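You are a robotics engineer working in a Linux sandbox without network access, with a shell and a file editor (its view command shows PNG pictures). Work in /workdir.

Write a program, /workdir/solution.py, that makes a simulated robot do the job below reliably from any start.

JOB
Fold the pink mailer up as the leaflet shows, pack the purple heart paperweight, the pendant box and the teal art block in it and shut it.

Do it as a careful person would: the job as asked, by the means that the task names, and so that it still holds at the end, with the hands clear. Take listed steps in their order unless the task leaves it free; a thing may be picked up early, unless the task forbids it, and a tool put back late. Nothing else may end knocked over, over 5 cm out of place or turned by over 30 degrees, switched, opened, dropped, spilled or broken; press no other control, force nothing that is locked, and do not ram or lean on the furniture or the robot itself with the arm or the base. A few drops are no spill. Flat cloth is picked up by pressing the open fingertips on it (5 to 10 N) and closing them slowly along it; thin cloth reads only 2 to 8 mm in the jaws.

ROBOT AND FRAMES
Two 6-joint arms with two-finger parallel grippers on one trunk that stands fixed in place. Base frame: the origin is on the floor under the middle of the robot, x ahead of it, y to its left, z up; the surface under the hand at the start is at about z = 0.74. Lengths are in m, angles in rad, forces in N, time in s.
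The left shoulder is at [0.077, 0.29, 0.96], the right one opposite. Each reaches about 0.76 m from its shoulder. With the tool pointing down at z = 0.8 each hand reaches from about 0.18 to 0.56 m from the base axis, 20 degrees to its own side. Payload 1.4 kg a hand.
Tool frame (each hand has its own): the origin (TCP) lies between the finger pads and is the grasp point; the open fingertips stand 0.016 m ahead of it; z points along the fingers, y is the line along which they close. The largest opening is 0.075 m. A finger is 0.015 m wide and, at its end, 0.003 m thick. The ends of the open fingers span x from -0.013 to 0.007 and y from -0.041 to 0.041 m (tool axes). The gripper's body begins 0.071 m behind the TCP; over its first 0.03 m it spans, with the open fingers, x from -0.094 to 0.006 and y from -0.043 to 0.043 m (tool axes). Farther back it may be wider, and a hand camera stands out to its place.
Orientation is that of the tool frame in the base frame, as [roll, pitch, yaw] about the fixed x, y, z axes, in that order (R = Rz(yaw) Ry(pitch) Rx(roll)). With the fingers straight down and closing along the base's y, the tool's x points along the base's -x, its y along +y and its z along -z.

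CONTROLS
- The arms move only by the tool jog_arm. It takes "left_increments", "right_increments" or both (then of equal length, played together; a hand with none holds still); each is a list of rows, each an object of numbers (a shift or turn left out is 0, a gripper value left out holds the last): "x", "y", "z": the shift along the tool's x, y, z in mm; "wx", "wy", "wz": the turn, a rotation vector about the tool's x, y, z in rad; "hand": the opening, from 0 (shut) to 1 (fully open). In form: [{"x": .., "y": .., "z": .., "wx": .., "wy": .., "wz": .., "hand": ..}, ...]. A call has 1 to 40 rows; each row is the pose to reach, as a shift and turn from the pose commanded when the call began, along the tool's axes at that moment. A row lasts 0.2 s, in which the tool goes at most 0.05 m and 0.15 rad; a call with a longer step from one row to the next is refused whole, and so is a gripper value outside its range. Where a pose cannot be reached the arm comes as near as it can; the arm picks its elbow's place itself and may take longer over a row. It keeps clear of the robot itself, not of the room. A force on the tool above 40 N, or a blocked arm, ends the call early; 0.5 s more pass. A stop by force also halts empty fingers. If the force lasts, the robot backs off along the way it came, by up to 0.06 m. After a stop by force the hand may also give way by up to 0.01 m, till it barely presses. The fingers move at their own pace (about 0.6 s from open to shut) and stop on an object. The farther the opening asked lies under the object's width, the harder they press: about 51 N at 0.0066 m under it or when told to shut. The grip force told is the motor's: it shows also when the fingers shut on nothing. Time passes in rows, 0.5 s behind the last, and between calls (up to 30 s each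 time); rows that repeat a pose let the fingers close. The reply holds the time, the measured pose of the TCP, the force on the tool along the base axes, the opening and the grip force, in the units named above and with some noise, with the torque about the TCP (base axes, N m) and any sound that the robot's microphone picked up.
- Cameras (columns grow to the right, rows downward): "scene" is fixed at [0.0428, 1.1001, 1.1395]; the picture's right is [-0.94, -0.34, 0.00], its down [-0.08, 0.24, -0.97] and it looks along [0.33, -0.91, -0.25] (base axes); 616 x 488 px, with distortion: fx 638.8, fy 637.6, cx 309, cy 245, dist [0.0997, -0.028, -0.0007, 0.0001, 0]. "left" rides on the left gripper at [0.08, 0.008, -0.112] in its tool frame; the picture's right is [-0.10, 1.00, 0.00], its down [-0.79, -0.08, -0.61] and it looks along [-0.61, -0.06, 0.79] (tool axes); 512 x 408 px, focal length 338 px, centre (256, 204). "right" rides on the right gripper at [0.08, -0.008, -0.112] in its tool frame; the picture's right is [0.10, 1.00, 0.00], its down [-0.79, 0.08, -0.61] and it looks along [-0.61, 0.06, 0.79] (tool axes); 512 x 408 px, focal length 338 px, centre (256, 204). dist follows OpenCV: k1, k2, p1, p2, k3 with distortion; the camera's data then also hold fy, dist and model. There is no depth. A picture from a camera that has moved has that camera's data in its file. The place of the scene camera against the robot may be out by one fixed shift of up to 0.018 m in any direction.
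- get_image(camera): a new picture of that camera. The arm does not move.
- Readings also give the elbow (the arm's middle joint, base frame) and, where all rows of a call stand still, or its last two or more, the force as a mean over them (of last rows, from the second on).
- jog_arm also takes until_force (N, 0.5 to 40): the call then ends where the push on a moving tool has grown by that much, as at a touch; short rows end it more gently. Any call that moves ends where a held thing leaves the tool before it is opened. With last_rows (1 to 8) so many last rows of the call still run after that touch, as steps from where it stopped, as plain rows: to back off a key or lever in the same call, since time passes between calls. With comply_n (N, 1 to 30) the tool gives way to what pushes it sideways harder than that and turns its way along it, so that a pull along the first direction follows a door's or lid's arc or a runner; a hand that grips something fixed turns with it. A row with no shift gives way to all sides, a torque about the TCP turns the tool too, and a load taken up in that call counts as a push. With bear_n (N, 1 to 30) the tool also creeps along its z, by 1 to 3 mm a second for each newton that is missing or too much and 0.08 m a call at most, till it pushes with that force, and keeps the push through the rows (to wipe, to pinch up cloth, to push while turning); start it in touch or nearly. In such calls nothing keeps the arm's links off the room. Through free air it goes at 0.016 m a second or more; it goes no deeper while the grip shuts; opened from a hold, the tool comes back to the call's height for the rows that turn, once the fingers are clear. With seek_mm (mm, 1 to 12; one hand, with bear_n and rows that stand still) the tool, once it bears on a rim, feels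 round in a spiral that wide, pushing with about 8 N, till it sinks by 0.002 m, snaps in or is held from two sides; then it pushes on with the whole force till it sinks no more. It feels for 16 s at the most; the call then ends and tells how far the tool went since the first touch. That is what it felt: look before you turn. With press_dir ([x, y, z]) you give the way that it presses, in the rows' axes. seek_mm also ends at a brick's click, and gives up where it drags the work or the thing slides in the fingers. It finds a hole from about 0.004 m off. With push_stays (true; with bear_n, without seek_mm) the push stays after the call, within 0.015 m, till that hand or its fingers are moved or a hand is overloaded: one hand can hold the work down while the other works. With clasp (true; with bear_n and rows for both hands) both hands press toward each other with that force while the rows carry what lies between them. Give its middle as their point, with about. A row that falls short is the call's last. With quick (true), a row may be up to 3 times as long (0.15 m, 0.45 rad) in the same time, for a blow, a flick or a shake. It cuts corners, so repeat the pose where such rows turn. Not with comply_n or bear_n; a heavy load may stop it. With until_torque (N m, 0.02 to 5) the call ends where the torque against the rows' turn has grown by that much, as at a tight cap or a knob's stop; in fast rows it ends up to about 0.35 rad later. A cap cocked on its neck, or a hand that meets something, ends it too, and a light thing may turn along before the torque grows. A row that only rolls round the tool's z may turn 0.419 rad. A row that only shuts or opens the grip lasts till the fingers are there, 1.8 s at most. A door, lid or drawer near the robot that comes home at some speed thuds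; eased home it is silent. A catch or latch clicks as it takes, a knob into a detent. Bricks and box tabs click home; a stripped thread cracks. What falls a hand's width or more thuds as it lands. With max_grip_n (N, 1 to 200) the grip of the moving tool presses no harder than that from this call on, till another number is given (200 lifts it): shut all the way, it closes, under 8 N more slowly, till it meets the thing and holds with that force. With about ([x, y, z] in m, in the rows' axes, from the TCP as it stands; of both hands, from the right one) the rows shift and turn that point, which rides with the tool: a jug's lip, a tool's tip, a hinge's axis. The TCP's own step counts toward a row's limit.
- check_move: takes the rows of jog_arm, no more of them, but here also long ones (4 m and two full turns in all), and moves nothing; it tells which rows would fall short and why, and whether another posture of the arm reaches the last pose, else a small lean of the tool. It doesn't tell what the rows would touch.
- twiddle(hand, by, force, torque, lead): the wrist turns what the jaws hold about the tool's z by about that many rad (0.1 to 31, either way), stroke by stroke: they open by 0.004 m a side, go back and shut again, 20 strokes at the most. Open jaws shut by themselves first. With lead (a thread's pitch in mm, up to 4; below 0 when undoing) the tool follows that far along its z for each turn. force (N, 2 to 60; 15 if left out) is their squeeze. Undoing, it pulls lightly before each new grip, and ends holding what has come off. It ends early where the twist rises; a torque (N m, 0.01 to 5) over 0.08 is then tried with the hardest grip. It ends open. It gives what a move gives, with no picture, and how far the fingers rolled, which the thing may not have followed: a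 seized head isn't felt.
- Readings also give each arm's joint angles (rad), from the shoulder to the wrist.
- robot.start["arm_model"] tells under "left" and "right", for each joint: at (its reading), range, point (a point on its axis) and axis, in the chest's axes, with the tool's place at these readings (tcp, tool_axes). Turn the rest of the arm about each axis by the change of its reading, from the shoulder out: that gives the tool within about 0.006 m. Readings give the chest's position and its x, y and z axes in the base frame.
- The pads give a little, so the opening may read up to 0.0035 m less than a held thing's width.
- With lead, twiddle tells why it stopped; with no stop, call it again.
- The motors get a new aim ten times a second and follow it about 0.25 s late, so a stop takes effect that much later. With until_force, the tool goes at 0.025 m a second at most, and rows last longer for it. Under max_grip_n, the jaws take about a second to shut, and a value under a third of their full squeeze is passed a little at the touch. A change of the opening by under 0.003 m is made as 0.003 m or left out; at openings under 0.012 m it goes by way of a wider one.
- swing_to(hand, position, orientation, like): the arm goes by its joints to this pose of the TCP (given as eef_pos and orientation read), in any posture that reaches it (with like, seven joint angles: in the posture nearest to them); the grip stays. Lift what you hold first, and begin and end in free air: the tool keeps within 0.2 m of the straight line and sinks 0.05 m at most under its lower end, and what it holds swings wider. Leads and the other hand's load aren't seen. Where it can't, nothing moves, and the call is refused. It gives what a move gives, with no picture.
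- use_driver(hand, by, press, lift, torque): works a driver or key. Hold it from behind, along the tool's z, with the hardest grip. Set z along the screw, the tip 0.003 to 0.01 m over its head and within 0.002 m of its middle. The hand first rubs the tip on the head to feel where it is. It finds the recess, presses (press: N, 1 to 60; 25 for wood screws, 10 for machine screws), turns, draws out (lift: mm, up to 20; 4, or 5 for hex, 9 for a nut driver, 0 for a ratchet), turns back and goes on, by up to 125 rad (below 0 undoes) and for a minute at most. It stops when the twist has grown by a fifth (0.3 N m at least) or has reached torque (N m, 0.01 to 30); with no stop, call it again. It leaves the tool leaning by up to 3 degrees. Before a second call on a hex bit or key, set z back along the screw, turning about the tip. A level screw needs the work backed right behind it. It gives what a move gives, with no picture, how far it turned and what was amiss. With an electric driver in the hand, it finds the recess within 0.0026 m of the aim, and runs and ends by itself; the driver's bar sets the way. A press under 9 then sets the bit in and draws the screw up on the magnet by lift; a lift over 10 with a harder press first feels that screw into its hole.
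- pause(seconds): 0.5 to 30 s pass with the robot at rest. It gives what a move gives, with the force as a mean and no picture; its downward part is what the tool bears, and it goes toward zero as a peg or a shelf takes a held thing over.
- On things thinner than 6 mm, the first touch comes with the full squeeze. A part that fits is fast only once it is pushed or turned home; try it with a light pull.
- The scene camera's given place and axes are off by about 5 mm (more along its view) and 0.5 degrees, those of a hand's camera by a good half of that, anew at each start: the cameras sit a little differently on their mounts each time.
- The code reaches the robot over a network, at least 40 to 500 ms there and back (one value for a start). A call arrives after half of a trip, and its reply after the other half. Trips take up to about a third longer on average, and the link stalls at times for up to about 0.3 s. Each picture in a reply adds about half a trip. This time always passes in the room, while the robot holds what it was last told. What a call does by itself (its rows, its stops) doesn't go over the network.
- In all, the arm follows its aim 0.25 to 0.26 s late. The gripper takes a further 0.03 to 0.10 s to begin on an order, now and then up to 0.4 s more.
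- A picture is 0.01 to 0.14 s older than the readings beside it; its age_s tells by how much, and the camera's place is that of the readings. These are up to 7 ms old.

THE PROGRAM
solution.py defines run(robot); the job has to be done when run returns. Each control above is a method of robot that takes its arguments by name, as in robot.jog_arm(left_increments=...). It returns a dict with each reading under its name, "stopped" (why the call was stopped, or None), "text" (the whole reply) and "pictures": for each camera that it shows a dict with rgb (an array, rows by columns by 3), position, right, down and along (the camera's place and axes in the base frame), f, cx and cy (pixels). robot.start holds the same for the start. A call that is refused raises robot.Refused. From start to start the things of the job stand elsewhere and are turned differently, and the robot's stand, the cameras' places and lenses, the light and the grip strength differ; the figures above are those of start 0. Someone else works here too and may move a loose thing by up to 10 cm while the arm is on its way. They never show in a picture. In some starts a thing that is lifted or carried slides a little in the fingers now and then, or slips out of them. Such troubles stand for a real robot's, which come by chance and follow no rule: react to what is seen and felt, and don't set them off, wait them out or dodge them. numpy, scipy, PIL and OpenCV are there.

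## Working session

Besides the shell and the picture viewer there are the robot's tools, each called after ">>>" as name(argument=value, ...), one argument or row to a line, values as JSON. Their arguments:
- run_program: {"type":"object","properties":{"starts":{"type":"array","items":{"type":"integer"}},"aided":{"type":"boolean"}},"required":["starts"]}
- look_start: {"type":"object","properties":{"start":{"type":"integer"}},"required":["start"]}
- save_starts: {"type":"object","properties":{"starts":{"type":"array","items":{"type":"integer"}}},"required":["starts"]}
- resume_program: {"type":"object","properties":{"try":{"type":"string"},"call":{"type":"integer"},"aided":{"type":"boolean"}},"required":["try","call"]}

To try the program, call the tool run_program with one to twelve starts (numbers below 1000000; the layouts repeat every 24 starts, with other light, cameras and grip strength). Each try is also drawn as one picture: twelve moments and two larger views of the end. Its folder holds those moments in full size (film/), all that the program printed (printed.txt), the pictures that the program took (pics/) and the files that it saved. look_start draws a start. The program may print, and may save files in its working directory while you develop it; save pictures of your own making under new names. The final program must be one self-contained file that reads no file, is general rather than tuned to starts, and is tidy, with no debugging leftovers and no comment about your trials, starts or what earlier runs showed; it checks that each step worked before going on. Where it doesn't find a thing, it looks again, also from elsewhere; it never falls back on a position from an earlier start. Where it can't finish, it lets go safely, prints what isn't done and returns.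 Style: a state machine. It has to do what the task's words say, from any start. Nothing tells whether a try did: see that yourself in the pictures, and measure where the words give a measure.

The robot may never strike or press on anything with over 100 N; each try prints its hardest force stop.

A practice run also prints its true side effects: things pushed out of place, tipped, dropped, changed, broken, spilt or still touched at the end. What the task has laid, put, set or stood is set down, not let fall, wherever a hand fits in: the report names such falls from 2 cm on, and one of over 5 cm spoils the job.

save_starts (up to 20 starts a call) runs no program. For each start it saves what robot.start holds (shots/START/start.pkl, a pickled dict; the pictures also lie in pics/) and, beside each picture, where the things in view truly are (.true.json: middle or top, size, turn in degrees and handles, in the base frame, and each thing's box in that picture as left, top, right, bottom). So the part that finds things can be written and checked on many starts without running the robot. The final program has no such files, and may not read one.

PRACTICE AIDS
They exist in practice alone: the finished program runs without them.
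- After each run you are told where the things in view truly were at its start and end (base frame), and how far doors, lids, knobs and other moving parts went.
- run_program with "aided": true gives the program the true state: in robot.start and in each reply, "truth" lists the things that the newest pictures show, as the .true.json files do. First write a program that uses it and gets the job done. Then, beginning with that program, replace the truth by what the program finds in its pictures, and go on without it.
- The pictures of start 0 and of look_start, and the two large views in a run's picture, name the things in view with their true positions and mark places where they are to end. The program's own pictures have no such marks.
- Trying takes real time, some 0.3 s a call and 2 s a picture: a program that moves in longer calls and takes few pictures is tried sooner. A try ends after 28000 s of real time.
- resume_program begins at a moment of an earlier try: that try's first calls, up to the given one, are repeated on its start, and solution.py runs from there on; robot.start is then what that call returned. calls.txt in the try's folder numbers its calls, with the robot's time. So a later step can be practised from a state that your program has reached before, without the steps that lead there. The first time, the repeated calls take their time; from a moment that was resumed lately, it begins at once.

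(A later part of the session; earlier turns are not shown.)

```bash
cd /workdir && cat s/hand.py s/arm.py s/rest.py s/lid.py
```

```text
UP = np.array([0, 0, 1.])
X, Y = np.eye(3)[:2]
TIP = np.array([.003, 0, .016])
FULL_GAP = .075


def mm(*values):
    return np.array(values, float) / 1000


def shift(vector):
    return pose(p=vector)


def hand_pose(point, pointing, closing, on=TIP):
    """Tool pose whose fingers point and close as given, with the tool's point `on` at `point`."""
    z = unit(pointing)
    y = unit(np.asarray(closing, float) - z * (z @ closing))
    R = np.array([np.cross(y, z), y, z]).T
    return pose(R, np.asarray(point) - R @ on)


def drawn_back(T, distance):
    return T @ shift([0, 0, -distance])


def lean(towards, degrees):
    """The direction that leans from straight down towards a level direction."""
    return np.cos(degrees * DEG) * -UP + np.sin(degrees * DEG) * unit([*towards[:2], 0])


def sweep(first, last, step):
    return np.linspace(first, last, int(abs(last - first) / step) + 2)


def park_pose(sign):
    return pose(DOWN, [.26, -sign * .36, .98])


def rest_pose(sign):
    """Where a hand waits and looks at the work place."""
    heading = unit([-sign, .8, 0])
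    return on_table(*WORK_PLACE) @ hand_pose(mm(sign * 165, -70, 215), lean(heading, 10), np.cross(UP, heading))


class Room:
    frame = np.eye(4)


ROOM = Room()


class Hand:
    """One hand, moved about in the frame of a thing. Its sign is that of the mailer's x on its side."""

    def __init__(self, rig, side, thing):
        self.rig, self.side, self.arm, self.thing = rig, side, rig[side], thing
        self.sign, self.tag = (1, 'R') if side == 'right' else (-1, 'L')

    @property
    def goal(self):
        """The pose to which the hand was last sent."""
        return inv(self.thing.frame) @ self.arm.goal

    def where(self, on=TIP):
        return apply(inv(self.thing.frame) @ self.arm.loaded(), on)

    def rows(self, poses, gaps=None, pushes=(0, 0, 0)):
        """Rows through these poses; the joints are led on by as much as they give under the pushes."""
        frame, q, rows = self.thing.frame, self.arm.aim_q, []
        hands = np.broadcast_to(self.arm.hand if gaps is None else np.divide(gaps, FULL_GAP), len(poses))
        for T, hand, push in zip(poses, hands, np.broadcast_to(pushes, (len(poses), 3))):
            q, short = self.arm.solve(frame @ T, q)
            if short > .004:
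                raise Failure(f'the {self.side} hand cannot reach {np.round((frame @ T)[:3, 3], 3)}')
            rows.append((q + self.arm.give(q, frame[:3, :3] @ push), float(hand), frame @ T))
        return rows

    def follow(self, poses, gaps=None, pushes=(0, 0, 0), **options):
        self.rig.play({self.side: self.rows(poses, gaps, pushes)}, **options)

    def line(self, *goals, speed=.16):
        """Poses, one for each row, along straight lines through the goals."""
        poses = [self.goal]
        for B in goals:
            A = poses[-1]
            seconds = max(np.linalg.norm(B[:3, 3] - A[:3, 3]) / speed, np.linalg.norm(rotvec(A[:3, :3].T @ B[:3, :3])) / .6)
            count = max(1, int(np.ceil(seconds / .2)))
            poses += [blend(A, B, (k + 1) / count) for k in range(count)]
        return poses

    def go(self, *goals, gap=None, speed=.16):
        self.follow(self.line(*goals, speed=speed), gap)

    def swing(self, T, slack=.004):
        """Go through free air to this pose, or to within `slack` of it."""
        q, short = self.arm.solve(self.thing.frame @ T, self.arm.chain.at)
        if short > slack:
            raise Failure(f'the {self.side} hand cannot reach {np.round((self.thing.frame @ T)[:3, 3], 3)}')
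        if np.abs(q - self.arm.aim_q).max() > .005:
            self.rig.swing(self.side, np.clip(q, *(self.arm.chain.range + [.02, -.02]).T))

    def park(self):
        self.swing(inv(self.thing.frame) @ park_pose(self.sign))

    def rest(self):
        self.go(inv(self.thing.frame) @ rest_pose(self.sign), gap=FULL_GAP)

    def look(self):
        return View(self.rig.robot.get_image(camera=self.side)['pictures'][self.side], self.arm)

    def grip(self, gap, force=200):
        self.rig.play({self.side: [(self.arm.aim_q, gap / FULL_GAP, self.arm.goal)] * 2}, max_grip_n=force)

    def bear(self, T, force, aside=(0, 0, 0)):
        """Bear on what the fingertips touch at T with this force, then push aside as well."""
        push = .7 * force
        self.follow([T] * 4, pushes=np.outer([.2, .6, 1, 1], -push * UP))
        push += np.clip(.7 * (force - self.arm.force[2]), -.4 * force, .4 * force)
        self.follow([T] * 3, pushes=np.outer([.4, .8, 1], aside) - push * UP)

    def pinch(self, T, gap=.035, force=45, approach=.06):
        """Take hold of card at T."""
        self.go(drawn_back(T, approach), gap=gap)
        self.go(T, speed=.09)
        self.grip(0, force)
        if not .0012 < self.arm.gap < .013:
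            raise Failure(f'the {self.side} hand did not get hold of the card')

    def let_go(self, gap=.03, back=.06):
        self.grip(gap)
        self.go(drawn_back(self.goal, back))

    def free(self):
        """Stop pushing, wherever the hand is, let go and draw back."""
        here = inv(self.thing.frame) @ self.arm.loaded()
        self.follow([here] * 2)
        if .001 < self.arm.gap < .02:
            self.grip(self.arm.gap + .02)
        if self.where()[2] < .17:
            self.go(drawn_back(here, .07))


TABLE = 0.74
DOWN = np.diag([-1., 1., -1.])
MOUNT = {'left': pose(rot([-.49651, -.54713, 1.60107]), [.0801, .0078, -.1115]),
         'right': pose(rot([-.53319, -.48349, 1.41522]), [.0801, -.0078, -.1108])}


class Failure(Exception):
    """A step could not be done."""


class Slipped(Failure):
    """What the fingers held has left them."""


class Arm:
    """One arm with the errors of its joints, base and camera mount."""
    SAG = np.array([0, .04, .03, .58, .7, 0]) * DEG
    MASS = np.array([1.25, .85, .46, .35, .55])
    STIFFNESS = np.array([300., 280., 200., 16., 14., 9.])
    SPREAD = np.r_[np.array([.5, .5, .6, 4, 1.8, 1.8]) * DEG,
                   [.7 * DEG, .7 * DEG, .3 * DEG], [.012, .018, .005],
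                   [.5 * DEG] * 3, [.0035] * 3]

    def __init__(self, start, side):
        self.side = side
        self.chain = Chain(start, side)
        self.error = np.zeros(18)
        self.cast = colour_cast(start['pictures'][side])
        self.q = self.chain.at.copy()
        self.aim_q = self.q.copy()
        self.aim = read_pose(start, side)
        self.hand = 1.
        self.read(start)
        self.goal = self.tool()

    def read(self, reply):
        self.q = self.chain.ik(read_pose(reply, self.side), np.array(reply[self.side + '_joint angles'])[Chain.USED])[0]
        self.gap, self.squeeze = reply[self.side + '_finger_gap'], reply[self.side + '_finger_force']
        self.force = np.array(reply.get(self.side + '_mean force', reply[self.side + '_force']))

    def sag(self, q):
        T, points, axes = self.chain.frames(q)
        centres = np.vstack([(points[1:5] + points[2:]) / 2, apply(T, [-.044, 0, -.095])])
        torque = np.zeros(6)
        for j in range(1, 5):
            lever = self.MASS[j - 1:] @ (centres[j - 1:] - points[j])
            torque[j] = 9.81 * (axes[j, 1] * lever[0] - axes[j, 0] * lever[1])
        return self.SAG * torque

    def base(self, error):
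        shoulder = self.chain.point[1]
        R = rot(error[6:9])
        return pose(R, shoulder - R @ shoulder + error[9:12])

    def tool(self, q=None, error=None, sag=None):
        """True pose of the tool at these joint readings."""
        q = self.q if q is None else q
        error = self.error if error is None else error
        sag = self.sag(q) if sag is None else sag
        return self.base(error) @ self.chain.fk(q + error[:6] + sag)

    def mount(self, error=None):
        error = self.error if error is None else error
        return MOUNT[self.side] @ pose(rot(error[12:15]), error[15:18])

    def solve(self, goal, q=None):
        """Joint readings at which the tool truly has this pose, and by how much (m) it falls short."""
        q = self.aim_q if q is None else q
        shift = self.error[:6] + self.sag(q)
        for _ in range(2):
            q = self.chain.ik(inv(self.base(self.error)) @ goal, q, shift)[0]
            shift = self.error[:6] + self.sag(q)
        got = self.tool(q)
        return q, np.linalg.norm(got[:3, 3] - goal[:3, 3]) + .1 * np.linalg.norm(rotvec(got[:3, :3].T @ goal[:3, :3]))

    def give(self, q, push):
        """How far the joints give way when the fingertips push with this force."""
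        T, points, axes = self.chain.frames(q)
        return np.cross(axes, apply(T, [0, 0, .016]) - points) @ push * (1 / self.STIFFNESS + self.SAG)

    def loaded(self):
        """True pose of the tool, with what the links give under the present push."""
        return self.tool(self.q + (self.q - self.aim_q) * self.SAG * self.STIFFNESS)


class Rig:
    """Both arms, moved in true poses."""

    def __init__(self, robot):
        self.robot = robot
        self.arms = {side: Arm(robot.start, side) for side in SIDES}
        self.clicks = 0

    def __getitem__(self, side):
        return self.arms[side]

    def take(self, reply):
        """Note what a reply tells. A call that ends early resets both commanded poses."""
        trouble = reply['stopped'] or next((line for line in reply['text'].splitlines() if 'out of reach' in line), None)
        self.clicks += any('heard' in line and 'click' in line for line in reply['text'].splitlines())
        for arm in self.arms.values():
            arm.read(reply)
            if trouble:
                arm.aim, arm.aim_q, arm.goal = arm.chain.fk(arm.q), arm.q, arm.tool()
        return trouble

    def pause(self, seconds):
        self.take(self.robot.pause(seconds=seconds))

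    def swing(self, side, q):
        """Move through free air to these joints; this also renews the commanded pose."""
        arm = self[side]
        T = arm.chain.fk(q)
        try:
            reply = self.robot.swing_to(hand=side, position=T[:3, 3].tolist(), like=np.insert(q, 2, 0).tolist(),
                                        orientation=Rot.from_matrix(T[:3, :3]).as_euler('xyz').tolist())
        except self.robot.Refused as refusal:
            raise Failure(str(refusal))
        arm.aim, arm.aim_q, arm.goal = T, np.array(q), arm.tool(q)
        trouble = self.take(reply)
        if trouble:
            raise Failure(trouble)

    def renew(self):
        """After a stop the commanded poses are known only roughly: command the present ones."""
        for side, arm in self.arms.items():
            with suppress(Failure):
                self.swing(side, arm.q)

    def shortened(self, rows):
        """The same rows, equal in number for both arms, with the long ones cut up."""
        result, last = {side: [] for side in rows}, {side: self[side].aim_q for side in rows}
        for k in range(max(len(steps) for steps in rows.values())):
            goals = {side: steps[min(k, len(steps) - 1)] for side, steps in rows.items()}
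            parts = 1
            for side, (q, _, _) in goals.items():
                fk = self[side].chain.fk
                step = inv(fk(last[side])) @ fk(last[side] + (q - last[side]) / 10)
                parts = max(parts, 1 + int(10 * max(np.linalg.norm(step[:3, 3]) / .04, np.linalg.norm(rotvec(step[:3, :3])) / .125)))
            for side, (q, hand, goal) in goals.items():
                result[side] += [(last[side] + (q - last[side]) * (n + 1) / parts, hand, goal) for n in range(parts)]
                last[side] = q
        return result

    def play(self, rows, **options):
        """Play rows of (joints, opening, true pose) for one or both arms."""
        rows = self.shortened(rows)
        for first in range(0, len(next(iter(rows.values()))), 40):
            call = {}
            for side, steps in rows.items():
                back = inv(self[side].aim)
                call[side + '_increments'] = []
                for q, hand, _ in steps[first:first + 40]:
                    step = back @ self[side].chain.fk(q)
                    values = np.r_[step[:3, 3] * 1000, rotvec(step[:3, :3]), hand]
                    call[side + '_increments'].append(dict(zip(('x', 'y', 'z', 'wx', 'wy', 'wz', 'hand'), values.tolist())))
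            try:
                reply = self.robot.jog_arm(**call, **options)
            except self.robot.Refused as refusal:
                raise Failure(str(refusal))
            for side, steps in rows.items():
                arm = self[side]
                arm.aim_q, arm.hand, arm.goal = steps[first:first + 40][-1]
                arm.aim = arm.chain.fk(arm.aim_q)
            trouble = self.take(reply)
            if trouble:
                self.renew()
                raise Slipped(trouble) if 'left the tool' in trouble else Failure(trouble)


DRAG_POINTS = mm(*[(x * sign, y, 3) for x, y in ((0, -85), (105, -75), (60, -80), (120, 0), (105, 78), (50, 80), (98, 160), (0, 160)) for sign in (1, -1)])


def handiness(frame, pair):
    """How well the left and the right hand can bear on these two points of the blank."""
    left, right = apply(frame, pair)
    beyond = sum(max(.33 - x, x - .5, 0) + max(sign * y - .04, 0) for (x, y, _), sign in ((left, -1), (right, 1)))
    return min(left[1] - right[1], .2) - 2 * beyond - .2 * np.linalg.norm(np.mean(pair, 0) - mm(0, 45, 3))


def drag(rig, mailer, press=9.):
    """Slide the flat blank towards the work place, with a fingertip of each hand on it."""
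    place = mailer.place + mailer.astray / np.ceil(abs(mailer.astray[2]) / (50 * DEG) + 1e-9)
    first, last = mailer.frame, on_table(*place)
    points = max(product(DRAG_POINTS, repeat=2), key=lambda pair: min(handiness(blend(first, last, s), pair) for s in (0, .5, 1)))
    hands = [Hand(rig, side, ROOM) for side in SIDES]
    ways = [[hand_pose(apply(blend(first, last, s), point), lean([.6, hand.sign, 0], 12), Y) for s in np.linspace(0, 1, 14)] for hand, point in zip(hands, points)]
    pushes = [press * (.65 * unit(way[-1][:3, 3] - way[0][:3, 3] + 1e-6) - UP) for way in ways]

    def both(rows):
        rig.play({hand.side: rows(hand, way, push) for hand, way, push in zip(hands, ways, pushes)})

    for hand, way in zip(hands, ways):
        hand.swing(shift(.06 * UP) @ way[0])
    both(lambda hand, way, _: hand.rows(hand.line(shift(.006 * UP) @ way[0]), 0.))
    both(lambda hand, way, _: hand.rows([shift(.003 * UP) @ way[0], way[0], way[0]], pushes=np.outer([0, -.5, -1], press * UP)))
    both(lambda hand, way, push: hand.rows(way, pushes=push))
    for _ in range(2):
        for hand, way, push in zip(hands, ways, pushes):
            aside = (push + 150 * (apply(way[-1], TIP) - hand.where()))[:2]
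            push[:2] = aside * min(1, .8 * press / np.linalg.norm(aside))
        both(lambda hand, way, push: hand.rows([way[-1]] * 2, pushes=push))
    both(lambda hand, way, _: hand.rows([way[-1]] + hand.line(shift(.08 * UP) @ way[-1])))
    mailer.place = place


class Closer(Folder):
    """The moves that shut the folded mailer. One hand bears on a side wall meanwhile."""
    lid_is_home = False

    def wing(self, hand):
        """Turn a wing in with the wrist, then squeeze it against the lid so that its crease sets."""
        name, h = 'wing' + hand.tag, hand.sign

        def on_wing(angle):
            return self.mailer.panel(name, {name: angle}) @ hand_pose(mm(h * 103, 167.4, 1.5), [-h * np.sin(55 * DEG), -np.cos(55 * DEG), 0], h * UP)

        def astride(x, y):
            return self.mailer.panel('lid') @ hand_pose(mm(h * x, 155, 53 - y), [-h * np.sin(62 * DEG), -np.cos(62 * DEG), 0], h * UP)

        with self.borne_on(self.other(hand)):
            first = self.mailer.angles[name]
            if first < 45:
                hand.go(shift(mm(0, -40, 0)) @ drawn_back(on_wing(first), .075), gap=.037)
                hand.pinch(on_wing(first), .037, 30)
                hand.follow([on_wing(a) for a in np.r_[sweep(first, 108, 7), 108, sweep(108, 60, 8)]])
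                hand.let_go(.022, .04)
            hand.go(shift(mm(0, 0, 10)) @ astride(135, 10), astride(115, 41), gap=.036)
            hand.go(astride(48, 41), speed=.06)
            hand.follow([astride(48, y) for y in (43, 45, 47, 47)], 0., max_grip_n=12)
            self.rig.pause(3)
            hand.follow([astride(48, y) for y in (45, 43, 41, 41)], .036)
            hand.go(astride(130, 41), speed=.08)
            hand.go(astride(150, 0))

    def crease_tuck(self):
        """Take the tuck flap by its edge and turn it forward with the wrist, while the lid leans back."""
        def at(angles):
            return self.mailer.panel('tuck', dict(zip(('lid', 'tuck'), angles))) @ hand_pose(
                mm(-25, 238, 1.5), [np.cos(48 * DEG), -np.sin(48 * DEG), 0], -UP)

        first, most, last = (self.mailer.angles['lid'], self.mailer.angles['tuck']), (-38, 116), (4, 70)
        with self.borne_on(self.right):
            self.left.pinch(at(first), .04, 30, .05)
            self.left.follow([at(angles) for angles in np.linspace(first, most, 18)])
            self.rig.pause(10)
            self.left.follow([at(angles) for angles in np.linspace(most, last, 7)])
            self.left.let_go(.024, .05)
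            self.left.rest()

    def shut(self):
        """Straddle the tuck flap's crease: one finger bends the flap in behind the front wall, the other presses the lid home."""
        def tips(lid, tuck):
            return [tip_on(name, self.mailer, 0, y, 0, {'lid': lid, 'tuck': tuck}) for name, y in (('lid', 182), ('tuck', 238))]

        def at(point, finger, slope, gap):
            turn = rot(X * slope)
            return hand_pose(point, turn @ lean(X, 54), turn @ Y, TIP + [0, finger * gap / 2, 0])

        def leading(angles):
            on_lid, on_tuck = tips(*angles)
            span = on_lid - on_tuck
            slope, gap = max(np.arctan2(span[2], span[1]), -5 * DEG), np.linalg.norm(span)
            levers = [(tips(*(angles + step))[1] - on_tuck)[1:] / DEG for step in np.eye(2)]
            moments = np.clip((angles - first) / 35, 0, 1) * [.17, .13]
            return at(on_tuck, -1, slope, gap), gap, np.r_[0, np.linalg.solve(levers, moments)]

        hand = self.left
        first = lid, tuck = np.array([self.mailer.angles['lid'], self.mailer.angles['tuck']])
        stops = [first, (np.clip(lid + 4, 30, 48), tuck + 6), (47, max(tuck + 8, 88)), (50, 104), (52, 114), (61, 113), (68, 108)]
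        poses, gaps, pushes = zip(*[leading(angles) for a, b in zip(stops, stops[1:]) for angles in np.linspace(a, b, 6, endpoint=False)])
        lids = np.r_[68, 68, 69, np.linspace(70, 91, 8)]
        opening = np.interp(lids, [68, 76], [gaps[-1] + .006, .068])
        with self.borne_on(self.right, 84, -12, .06, 65):
            hand.go(shift(.012 * UP) @ drawn_back(poses[0], .1), shift(.012 * UP) @ poses[0], gap=gaps[0])
            with suppress(Slipped):  # the lid may lag behind the finger
                hand.follow(poses, gaps, pushes, max_grip_n=12)
            if np.linalg.norm(hand.where() - apply(poses[-1], TIP)) > .014:
                hand.follow(poses[::-2], gaps[::-2])
                raise Failure('the lid jams')
        hand.follow([at(tips(a, 90)[0], 1, np.interp(a, [68, 80], [30, 8]) * DEG, gap) for a, gap in zip(lids, opening)], opening, -4 * UP)
        hand.follow([hand.goal] * 3, pushes=-6 * UP)
        hand.go(drawn_back(hand.goal, .09))

    def press_lid(self):
        """Press on the front edge of the lid, and feel whether it goes down to the walls."""
        T = hand_pose(mm(0, -36, 62), lean(X, 15), Y)
        self.left.go(shift(.06 * UP) @ T, shift(.03 * UP) @ T, gap=0)
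        self.left.follow(self.left.line(T, speed=.04), pushes=-2 * UP)
        self.left.bear(T, 12)
        self.lid_is_home = self.left.where()[2] < .067
        self.left.go(T, shift(.05 * UP) @ T)
```

```bash
cd /workdir && cat s/vision.py s/card.py; cat tmp/p5.py tmp/i7.py tmp/i6.py; cat tmp/ed.py; cat d/j1.py
```

```text
FINGER = np.array([(5, 0, 16), (5, 3, 16), (6, 0, -60), (6, 24, -58), (-15, 0, 0), (-95, 0, -52), (-95, 20, -60)]) / 1000
PALM = np.array([(x, y, z) for x in (-94, 8) for y in (-75, 75) for z in (-60, -85)]) / 1000
CELL = .005
GRID = np.stack(np.meshgrid(np.arange(-.1, 1., CELL), np.arange(-.65, .65, CELL), [TABLE]), -1)[:, :, 0]


def chroma(rgb):
    """Logarithms of red over green and of green over blue."""
    logs = np.log(cv2.GaussianBlur(rgb.astype('f4'), (0, 0), 1.) + 3)
    return logs[..., :2] - logs[..., 1:]


def colour_cast(picture):
    """How far a camera's colours are off, judged by the blue table top."""
    off = chroma(picture['rgb']) - [-.15, -.07]
    table = (np.abs(off).max(2) < .1) & (picture['rgb'].max(2) > 80)
    return np.median(off[table], 0) if table.sum() > 2000 else np.zeros(2)


class View:
    """A picture of a hand camera, with the joint readings at which it was taken."""

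    def __init__(self, picture, arm):
        self.arm, self.gap = arm, arm.gap
        self.f, self.centre = picture['f'], np.array([picture['cx'], picture['cy']])
        axes = Rot.from_matrix(np.array([picture['right'], picture['down'], picture['along']]).T).as_matrix()
        self.q = arm.chain.ik(pose(axes, picture['position']) @ inv(MOUNT[arm.side]), arm.q)[0]
        self.sag = arm.sag(self.q)
        self.rgb = cv2.GaussianBlur(picture['rgb'].astype('f4'), (0, 0), .7)
        self.red, self.yellow = np.moveaxis(chroma(picture['rgb']) - arm.cast, 2, 0)
        self.bright = self.rgb.max(2)
        self.pink = (self.red > .17) & (self.red < 1.1) & (self.yellow > -.13) & (self.yellow < .1 + .2 * self.red) & (self.bright > 45)
        self.blue = (self.red < -.04) & (self.red > -.33) & (self.yellow < .05) & (self.yellow > -.25) & (self.bright > 45)
        self.foreign = ~self.pink & (self.bright > 45) & ((self.red < .06) | (self.yellow > .25 + .2 * self.red))

    def free(self):
        """Where the camera sees past its own gripper."""
        mask = np.ones(self.bright.shape, 'u1')
        for part in [PALM] + [(FINGER + [0, self.gap / 2, 0]) * [1, sign, 1] for sign in (1, -1)]:
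            cv2.fillConvexPoly(mask, cv2.convexHull(self.pixels(apply(inv(self.arm.mount()), part)).astype('i4')), 0)
        return cv2.erode(mask, np.ones((5, 5))) > 0

    def camera(self, error=None):
        return self.arm.tool(self.q, error, self.sag) @ self.arm.mount(error)

    def pixels(self, points):
        """Pixels of points in the camera's frame."""
        return points[..., :2] / np.maximum(points[..., 2:], 1e-3) * self.f + self.centre

    def project(self, points):
        return self.pixels(apply(inv(self.camera()), points))

    def from_above(self, image, height=0.):
        """An image of this view, laid out on the table's grid as it would lie at this height."""
        local = apply(inv(self.camera()), GRID + height * UP)
        return (sample(image.astype('f4'), self.pixels(local)) * (local[..., 2] > .05)).astype('f4')


def sample(image, pixels, outside=0.):
    return map_coordinates(image, [pixels[..., 1], pixels[..., 0]], order=1, cval=outside, output=float)


def find_blank(view):
    """Rough place (x, y, yaw) of the flat blank on the table, and how well it matches."""
    half, evidence = 56, view.from_above(view.pink.astype('f4') - view.blue)
    best = (-np.inf, None)
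    for yaw in np.arange(0, 360, 4) * DEG:
        shape = np.zeros((2 * half + 1,) * 2, 'u1')
        for panel in PANELS.values():
            corners = panel[3] @ rot([0, 0, yaw])[:2, :2].T / CELL + half
            cv2.fillPoly(shape, [np.round(corners).astype('i4')], 1)
        kernel = 2. * shape - cv2.dilate(shape, np.ones((11, 11)))
        score = cv2.filter2D(evidence, -1, kernel.astype('f4'), borderType=cv2.BORDER_CONSTANT) / shape.sum()
        if score.max() > best[0]:
            best = score.max(), np.r_[GRID.reshape(-1, 3)[score.argmax(), :2], yaw]
    return best[1], best[0]


def rim_edges(view, T, reach):
    """Where the picture turns from pink to table, across the rim of the blank at T in the camera's frame."""
    at = view.pixels(apply(T, RIM))
    along = view.pixels(apply(T, RIM + np.cross([0, 0, .001], RIM_NORMAL))) - at
    across = np.c_[along[:, 1], -along[:, 0]] / (np.linalg.norm(along, axis=1)[:, None] + 1e-9)
    across *= np.sign(((view.pixels(apply(T, RIM + .001 * RIM_NORMAL)) - at) * across).sum(1))[:, None]
    steps = np.arange(-reach - 3, reach + 3.1, .5)
    probes = at[:, None] + steps[:, None] * across[:, None]
    redness = sample(view.rgb[..., 0] - view.rgb[..., 2], probes)
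    framed = (sample(view.pink.astype('f4'), probes[:, :-12]) > .5) & (sample(view.blue.astype('f4'), probes[:, 12:]) > .5)
    drop = (redness[:, 4:-8] - redness[:, 8:-4]) * framed
    steps = steps[6:-6]
    k = np.clip(np.argmax(drop * np.exp(-.5 * (steps / reach) ** 2), 1), 1, len(steps) - 2)
    a, b, c = (drop[np.arange(len(k)), k + d] for d in (-1, 0, 1))
    good = (a > 0) & (c > 0) & (b >= a) & (b >= c) & (b > 8)
    offset = steps[k] + .25 * (a - c) / np.minimum(a - 2 * b + c, -1e-6)
    return RIM[good], (at + offset[:, None] * across)[good], across[good]


def nudge(x):
    return pose(rot(x[:3]), x[3:6])


def fit_blank(view, mailer):
    """Pose of the flat blank in the camera's frame and the weights of that measurement, or None."""
    T = inv(view.camera()) @ mailer
    for reach in (36, 28, 20, 12, 6, 3, 3):
        points, found, across = rim_edges(view, T, reach)
        if len(points) < 45:
            return None

        def gaps(x):
            return ((view.pixels(apply(nudge(x) @ T, points)) - found) * across).sum(1)

        fit = least_squares(lambda x: np.r_[gaps(x), x[:3] * reach * 3, x[3:] * reach * 100], np.zeros(6),
                            loss='cauchy', f_scale=max(.5, reach / 6), max_nfev=12)
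        T = nudge(fit.x) @ T
    rest = gaps(np.zeros(6))
    if np.median(np.abs(rest)) > .5:
        return None
    J = np.array([(gaps(d) - rest) / 1e-5 for d in np.eye(6) * 1e-5]).T
    spread = np.linalg.inv(J.T @ J / len(J) * 12 + np.eye(6)) * .3 ** 2 + np.diag([.001 ** 2] * 3 + [.0002 ** 2] * 3)
    return T, np.linalg.cholesky(np.linalg.inv(spread)).T


def apex(gap, sign):
    """The end of one finger as its camera sees it, in the tool's frame."""
    return np.array([.0045, sign * (gap / 2 + .0013), .016])


def find_apexes(views):
    """Pixels of both fingers' ends, from pictures taken at one opening."""
    view = views[0]
    image = np.percentile([v.bright for v in views], 70, axis=0).astype('f4')
    to_camera = inv(MOUNT[view.arm.side])
    found = []
    for sign in (1, -1):
        tip, root = view.pixels(apply(to_camera, apex(view.gap, sign) + [[0, 0, 0], [0, sign * .001, -.015]]))
        ahead = unit(tip - root)
        steps = np.arange(-26, 26, .25)
        grid = tip + np.stack(np.meshgrid(steps, steps), -1)
        patch = sample(image, grid)
        dark = patch < (np.percentile(patch, 5) + np.percentile(patch, 65)) / 2
        _, labels, stats, _ = cv2.connectedComponentsWithStats(dark.astype('u1'))
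        finger = grid[labels == 1 + stats[1:, cv2.CC_STAT_AREA].argmax()]
        lead = finger @ ahead
        end = finger[lead > lead.max() - 3].mean(0)
        found.append(end + ahead * (np.percentile(lead[lead > lead.max() - 3], 92) - end @ ahead))
    return np.array(found)


# The mailer's frame: origin under the middle of its floor, x along the long side, y towards the lid.
THICK = .003
HALF_X, HALF_Y, WALL = .0882, .0515, .058


def mirrored(points):
    return [(-x, y) for x, y in reversed(points)]


def build_panels():
    """For each panel: its parent, a point on its crease, the crease's axis and its outline in the flat blank (mm)."""
    def whole(half):
        return half + mirrored(half)

    ear = [(85, 53.8), (126.5, 54.3), (131.3, 58.5), (131, 93.2), (108, 106.5), (85, 107.8)]
    panels = {
        'floor': (None, (0, 0), (1, 0), whole([(88.2, -51.5), (88.2, 51.5)])),
        'front': ('floor', (0, -51.5), (-1, 0), whole([(.1, -99.5), (6.2, -101.5), (9.6, -105.5), (10.5, -110), (85, -110), (85, -51.5)])),
        'back': ('floor', (0, 51.5), (1, 0), whole([(85, 51.5), (85, 109.4)])),
        'lid': ('back', (0, 109.4), (1, 0), whole([(77, 109.4), (77, 208.5)])),
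        'tuck': ('lid', (0, 208.5), (1, 0), whole([(73.4, 208.5), (73.3, 243), (71.2, 248.9), (68.2, 253.4), (61.6, 258.8), (56, 261.7)]))}
    for tag, g in (('R', 1), ('L', -1)):
        side = {
            'front ear': ('front', 85, [(x, -y) for x, y in reversed(ear)]),
            'back ear': ('back', 85, ear),
            'outer': ('floor', 88.2, [(88.2, -53.3), (146.4, -53.3), (146.4, 53.3), (88.2, 53.3)]),
            'top': ('outer' + tag, 146.4, [(146.4, -49.2), (153.2, -49.2), (153.2, 49.2), (146.4, 49.2)]),
            'inner': ('top' + tag, 153.2, [(153.2, -49.2), (210.5, -46.2), (210.5, 46.2), (153.2, 49.2)]),
            'wing': ('lid', 77, [(77, 111.5), (88.6, 114), (100.3, 121.3), (110.5, 131.7), (119.3, 143.5), (125.6, 154.7), (125.5, 186.7), (77, 203.5)])}
        for name, (parent, x, outline) in side.items():
            panels[name + tag] = (parent, (g * x, 0), (0, -g), outline if g > 0 else mirrored(outline))
    return {name: (parent, np.array([*point, 1.5]) / 1000, np.array([*axis, 0.]), np.array(outline) / 1000)
            for name, (parent, point, axis, outline) in panels.items()}


PANELS = build_panels()
CREASES = list(PANELS)[1:]


def panel_poses(angles):
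    """Where each panel of the flat blank has gone, in the mailer's frame (angles in degrees)."""
    poses = {None: np.eye(4)}
    for name, (parent, point, axis, _) in PANELS.items():
        poses[name] = poses[parent] @ hinge(point, axis, angles.get(name, 0.) * DEG)
    return poses


def flat_rim(step=.004):
    """Points on the rim of the flat blank, with their outward normals."""
    outlines = [panel[3].astype('f4') for panel in PANELS.values()]
    points, normals = [], []
    for outline in outlines:
        for a, b in zip(outline, np.roll(outline, -1, 0)):
            count = int(np.linalg.norm(b - a) / step + .5)
            normal = unit([b[1] - a[1], a[0] - b[0]])
            for p in a + (np.arange(count)[:, None] + .5) / max(count, 1) * (b - a):
                probe = tuple((p + .004 * normal).tolist())
                if all(cv2.pointPolygonTest(o, probe, True) < -.002 for o in outlines):
                    points.append([*p, THICK])
                    normals.append([*normal, 0])
    return np.array(points), np.array(normals)


RIM, RIM_NORMAL = flat_rim()


def on_table(x, y, yaw):
    return pose(rot([0, 0, yaw]), [x, y, TABLE])


def place_of(T):
    return np.array([T[0, 3], T[1, 3], bearing(T[:3, 0])])


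def rolled(tag):
    """Angles of the creases about a side wall that is rolled over the ears."""
    return {'outer' + tag: 90, 'top' + tag: 81, 'inner' + tag: 98, 'front ear' + tag: 90, 'back ear' + tag: 90, 'front': 90, 'back': 90}


OPEN_BOX = rolled('L') | rolled('R')
WORK_PLACE = np.array([.412, 0, -90 * DEG])


class Mailer:
    """What is known of the mailer: its place (x, y, yaw) and the angles of its creases (degrees)."""

    def __init__(self, place, angles=None, tipped=0.):
        self.place, self.tipped = np.array(place, float), tipped
        self.angles = dict.fromkeys(PANELS, 0.) | (angles or {})

    @property
    def frame(self):
        return on_table(*self.place)

    @property
    def astray(self):
        """The shift and turn that would bring it to the work place."""
        x, y, yaw = WORK_PLACE - self.place
        return np.array([x, y, wrapped(yaw)])

    @property
    def is_box(self):
        return self.angles['outerL'] > 70

    def curl(self, tag):
        return self.angles['top' + tag] + self.angles['inner' + tag]

    def is_rolled(self, tag):
        return self.angles['outer' + tag] > 78 and self.curl(tag) > 155

    def panel(self, name, angles=None):
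        """Pose of a panel in the mailer's frame, with some creases at other angles."""
        return panel_poses(self.angles | (angles or {}))[name]

    def poses(self):
        """Poses of all panels in the base frame."""
        tipped = hinge([0, HALF_Y, 0], [-1, 0, 0], self.tipped * DEG)
        return self.frame @ tipped @ np.array(list(panel_poses(self.angles).values())[1:])
from ld import *
import zlib
t=Try(sys.argv[1],sys.argv[2]); mk=t.marks[sys.argv[3]]; st=mk['state']
class R: start=t.start
rig=Rig(R)
for s in SIDES: rig[s].__dict__.update(mk['arms'][s])
m=Mailer(st['place'],st['angles']); items=make_items(); P=Packer(rig,m,items)
for i,(f,p) in zip(items,st['items']): i.frame,i.packed=f,p
P.table=np.frombuffer(zlib.decompress(st['table']),bool).reshape(P.table.shape).astype('f4')
it=items[int(sys.argv[4])]; mv=P.clearing_move(it); print(mv.hand.side,mv.grasp.tilt)
for s in np.linspace(0,1,9):
    F=shift(.024*UP)@blend(it.frame,mv.goal,s); T=F@mv.grasp.pose; q,sh=mv.hand.arm.solve(T,mv.hand.arm.chain.at)
    print(np.round(F[:3,3],3),round(bearing(F[:3,:3]@mv.grasp.heading)/DEG),'cam',np.round(apply(T,BODY[-2,:3]),3),np.round(q/DEG), np.round(mv.hand.arm.chain.frames(q)[1][3:],3).tolist())
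from ld import *
import os
# close-ups of one item: cache views
k=int(sys.argv[1]); f=f'tmp/close{k}.pkl'
if not os.path.exists(f):
    out=[]
    for d in sorted(glob.glob('runs/078_*')+glob.glob('runs/08*_*')):
        r,s=int(d[5:8]),int(d.split('start')[1]); t=Try(r,s); ms=sorted(t.marks.items(),key=lambda kv:kv[1]['n'])
        for n in t.where('reach_for.look'):
            nm,mk=[(a,b) for a,b in ms if b['n']<n][-1]
            if ('heart','pendant','teal')[k] in nm: out.append((f'{r}:{s}:{n}',t.view(n),t.mailer(n),mk['state']['items'][k][0],t.bgr(n)))
    pickle.dump(out,open(f,'wb'))
ims=[];labs=[]; it=make_items()[k]
for lab,v,m,E,im in pickle.load(open(f,'rb')):
    tilt=np.degrees(np.arccos(-v.arm.tool(v.q)[2,2]))
    if tilt<float(sys.argv[2]): continue
    q,P=it.seen_in(v,m); im=im.copy(); c=v.project(E[:3,3]+[0,0,.008]).astype(int)
    e=cv2.cvtColor(((it.evidence(v)+1)*127).astype('u1'),cv2.COLOR_GRAY2BGR)
    if P is not None: outline(e,v,it,P,(0,255,0))
    x,y=np.clip(c[0]-85,0,340),np.clip(c[1]-60,0,280)
    ims.append(np.vstack([np.clip(im[y:y+110,x:x+170]*1.5,0,255).astype('u1'),e[y:y+110,x:x+170]])); labs.append(f'{lab} {q:.2f} t{tilt:.0f}')
    w=v.project(apply(E,np.array([[0,0,.016]])))[0].astype(int); box=np.s_[w[1]-4:w[1]+4,w[0]-8:w[0]+8]
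    if len(sys.argv)>3: print(lab,'top red %.2f yel %.2f br %.0f p75 %.0f'%(np.median(v.red[box]),np.median(v.yellow[box]),np.median(v.bright[box]),np.percentile(v.bright,75)))
mont(ims,7,'tmp/m1.png',1,labs)
# false positives / misses over all inspect+peek views of runs
from ld import *
from multiprocessing import Pool
cv2.setNumThreads(1)
def one(a):
    t=Try(*a); out=[]; T={}; st={}
    ns=sorted(t.pics)
    for i,n in enumerate(ns):
        c,rep=t.pics[n]; T.update(t.truth(n))
        if c=='scene' or 'tour' in rep['where'] or 'sight' in rep['where']: continue
        v=t.view(n); m=t.mailer(n); w=rep['where'].split('.')[-2]
        if w=='inspect':
            later=[k for k,mk in t.marks.items() if mk['n']>=n]; s=t.marks[min(later,key=lambda k:t.marks[k]['n'])]['state']; m=Mailer(s['place'],s['angles'],s['tipped'])
        for it,o,per,off in zip(make_items(),(45,90,0),(360,180,90),(.0089,0,0)):
            q,P=it.seen_in(v,m); tr=T.get(it.name)
            if P is None or q<.3 or tr is None: continue
            c0=np.array(tr['centre'][:2])+off*np.array([-np.sin(tr['yaw']*DEG),np.cos(tr['yaw']*DEG)]); dy=(bearing(P[:3,0])/DEG-tr['yaw']-o+per/2)%per-per/2
            e=np.round((P[:2,3]-c0)*1e3).astype(int)
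            if w=='peek' or np.abs(e).max()>15 or (abs(dy)>15 and q>.55): out.append(f'{n}{w[:4]} {it.name[:2]}{q:.2f}{e}{dy:.0f}')
    return f'{a}: '+' | '.join(out)
r=int(sys.argv[1])
with Pool(2) as p:
    for s in p.imap(one,[(r,int(k)) for k in sys.argv[2:]]): print(s[:900])
def sub(f, a, b, n=1):
    p=f'/workdir/s/{f}.py' if '/' not in f else '/workdir/'+f; s=open(p).read(); assert s.count(a)>=1, (f,a); assert n==0 or s.count(a)==n, (f,a,s.count(a)); open(p,'w').write(s.replace(a,b))
def between(f, a, b, new):
    p=f'/workdir/s/{f}.py'; s=open(p).read(); i=s.index(a); j=s.index(b,i) if b else len(s); open(p,'w').write(s[:i]+new+s[j:])

import zlib, time, traceback
STOP = '@STOP@'
FILM = False
def snapshot(J):
    return dict(place=J.mailer.place, angles=J.mailer.angles, tipped=J.mailer.tipped, items=[(i.frame, i.packed) for i in J.items], table=zlib.compress((J.packer.table > 0).tobytes()),
                tries=dict(J.tries), clicks_before=J.clicks_before, calibrated=J.calibrated, left=len(J.plan), done=len(J.make_plan()) - len(J.plan))
def load_job(J, st):
    J.mailer.place = np.array(st['place']); J.mailer.angles |= st['angles']; J.mailer.tipped = st.get('tipped', 0)
    if 'items' not in st:
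        J.calibrated = True; J.rig.clicks = 2; return
    for i, (f, p) in zip(J.items, st['items']): i.frame, i.packed = f, p
    J.packer.table = np.frombuffer(zlib.decompress(st['table']), bool).reshape(J.packer.table.shape).astype('f4')
    J.tries = Counter(st['tries']); J.clicks_before = st.get("clicks_before", Counter()); J.calibrated = st['calibrated']; J.plan = J.plan[st.get('done', 15 - st['left']):]
class Done(Exception): pass
def short(n):
    for a, b in (('the ', ''), ('purple heart paperweight', 'heart'), (' art block', ''), (' box', ''), (' out of way', ''), (' to work place', ''), (' wall', ''), ('fold ', ''), ('stand ', ''), (' up', ''), (' in', ''), (' over', '')): n = n.replace(a, b)
    return n.replace(' ', '_')
_run = Survey.run
def _srun(self):
    try: return _run(self)
    finally: self.rig.robot.note('survey', len(self.sightings), np.round(getattr(self, 'misfits', []), 0), [np.round(self.rig[s].error / Arm.SPREAD, 1) for s in SIDES])
Survey.run = _srun
_pick = Packer.pick
def _dpick(self, item, move):
    T0 = item.frame @ move.grasp.pose; T = _pick(self, item, move); LOGS[-1].note('HELD', item.name[:4], 'tilt', move.grasp.tilt, 'corr', np.round((T - T0)[:3, 3] * 1e3, 1)); return T
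Packer.pick = _dpick
_sd = Packer.set_down
def _dsd(self, hand, T, gap, slide=0.):
    _sd(self, hand, T, gap, slide); L = LOGS[-1]
    if self.mailer.is_box and L.M:
        L.note('HELD placed', {k: np.round(apply(inv(on_table(L.M[0], L.M[1], L.M[2] * DEG)), np.array(L.shown[k][:3]) / 1e3) * 1e3).astype(int).tolist() + [L.shown[k][4]] for k in ('purp', 'pend', 'teal') if k in L.shown and abs(L.shown[k][1] / 1e3 - L.M[1]) < .09})
Packer.set_down = _dsd
FAULT = '@FAULT@'
if 'seat' in FAULT:
    _seat = Folder.seat; _once = set()
    def _fseat(self, hand, clicks):
        if hand.tag in _once: return _seat(self, hand, clicks)
        _once.add(hand.tag); self.squeeze(hand); hand.free()
    Folder.seat = _fseat
LOGS = []
def run(robot):
    if RESUME: rig, st = restore(robot); L = rig.robot
    else: L = Log(robot)
    LOGS.append(L); J = Job(L)
    if RESUME: J.rig.arms.update(rig.arms); J.rig.clicks = rig.clicks; J.folder.__init__(J.rig, J.mailer); J.packer.__init__(J.rig, J.mailer, J.items); J.plan = J.make_plan(); J.hands = J.folder.right, J.folder.left; load_job(J, st)
    L.rig = J.rig; L.mailer = J.mailer; seq = []
    if FILM: L.film = lambda sides, w: ['scene'] if not w.endswith('.rest.go') else []
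    def step(state):
        name = short(state.name); tag = name + str(J.tries[state.name] + 1)
        mark(J.rig, tag, **snapshot(J))
        if STOP and re.search(STOP, tag): raise Done
        seq.append(name); t0 = time.process_time(); Job.step(J, state); m = J.mailer
        L.note('BELIEF', np.round(m.place / [.001, .001, DEG]), ' '.join(f'{k}={v:.0f}' for k, v in m.angles.items() if abs(v) > 3 and abs(v - 90) > 3), f'tip={m.tipped:.0f}',
               [None if i.frame is None else np.round(place_of(i.frame) / [.001, .001, DEG]).astype(int).tolist() + ['P'] * i.packed for i in J.items], f'cpu {time.process_time() - t0:.0f}')
    J.step = step
    try: J.run()
    except Done: pass
    except Exception: print(traceback.format_exc()[-900:])
    finally:
        mark(J.rig, 'end', **snapshot(J)); L.lines.append('SEQ ' + ' '.join(seq)); L.save()
import re
```

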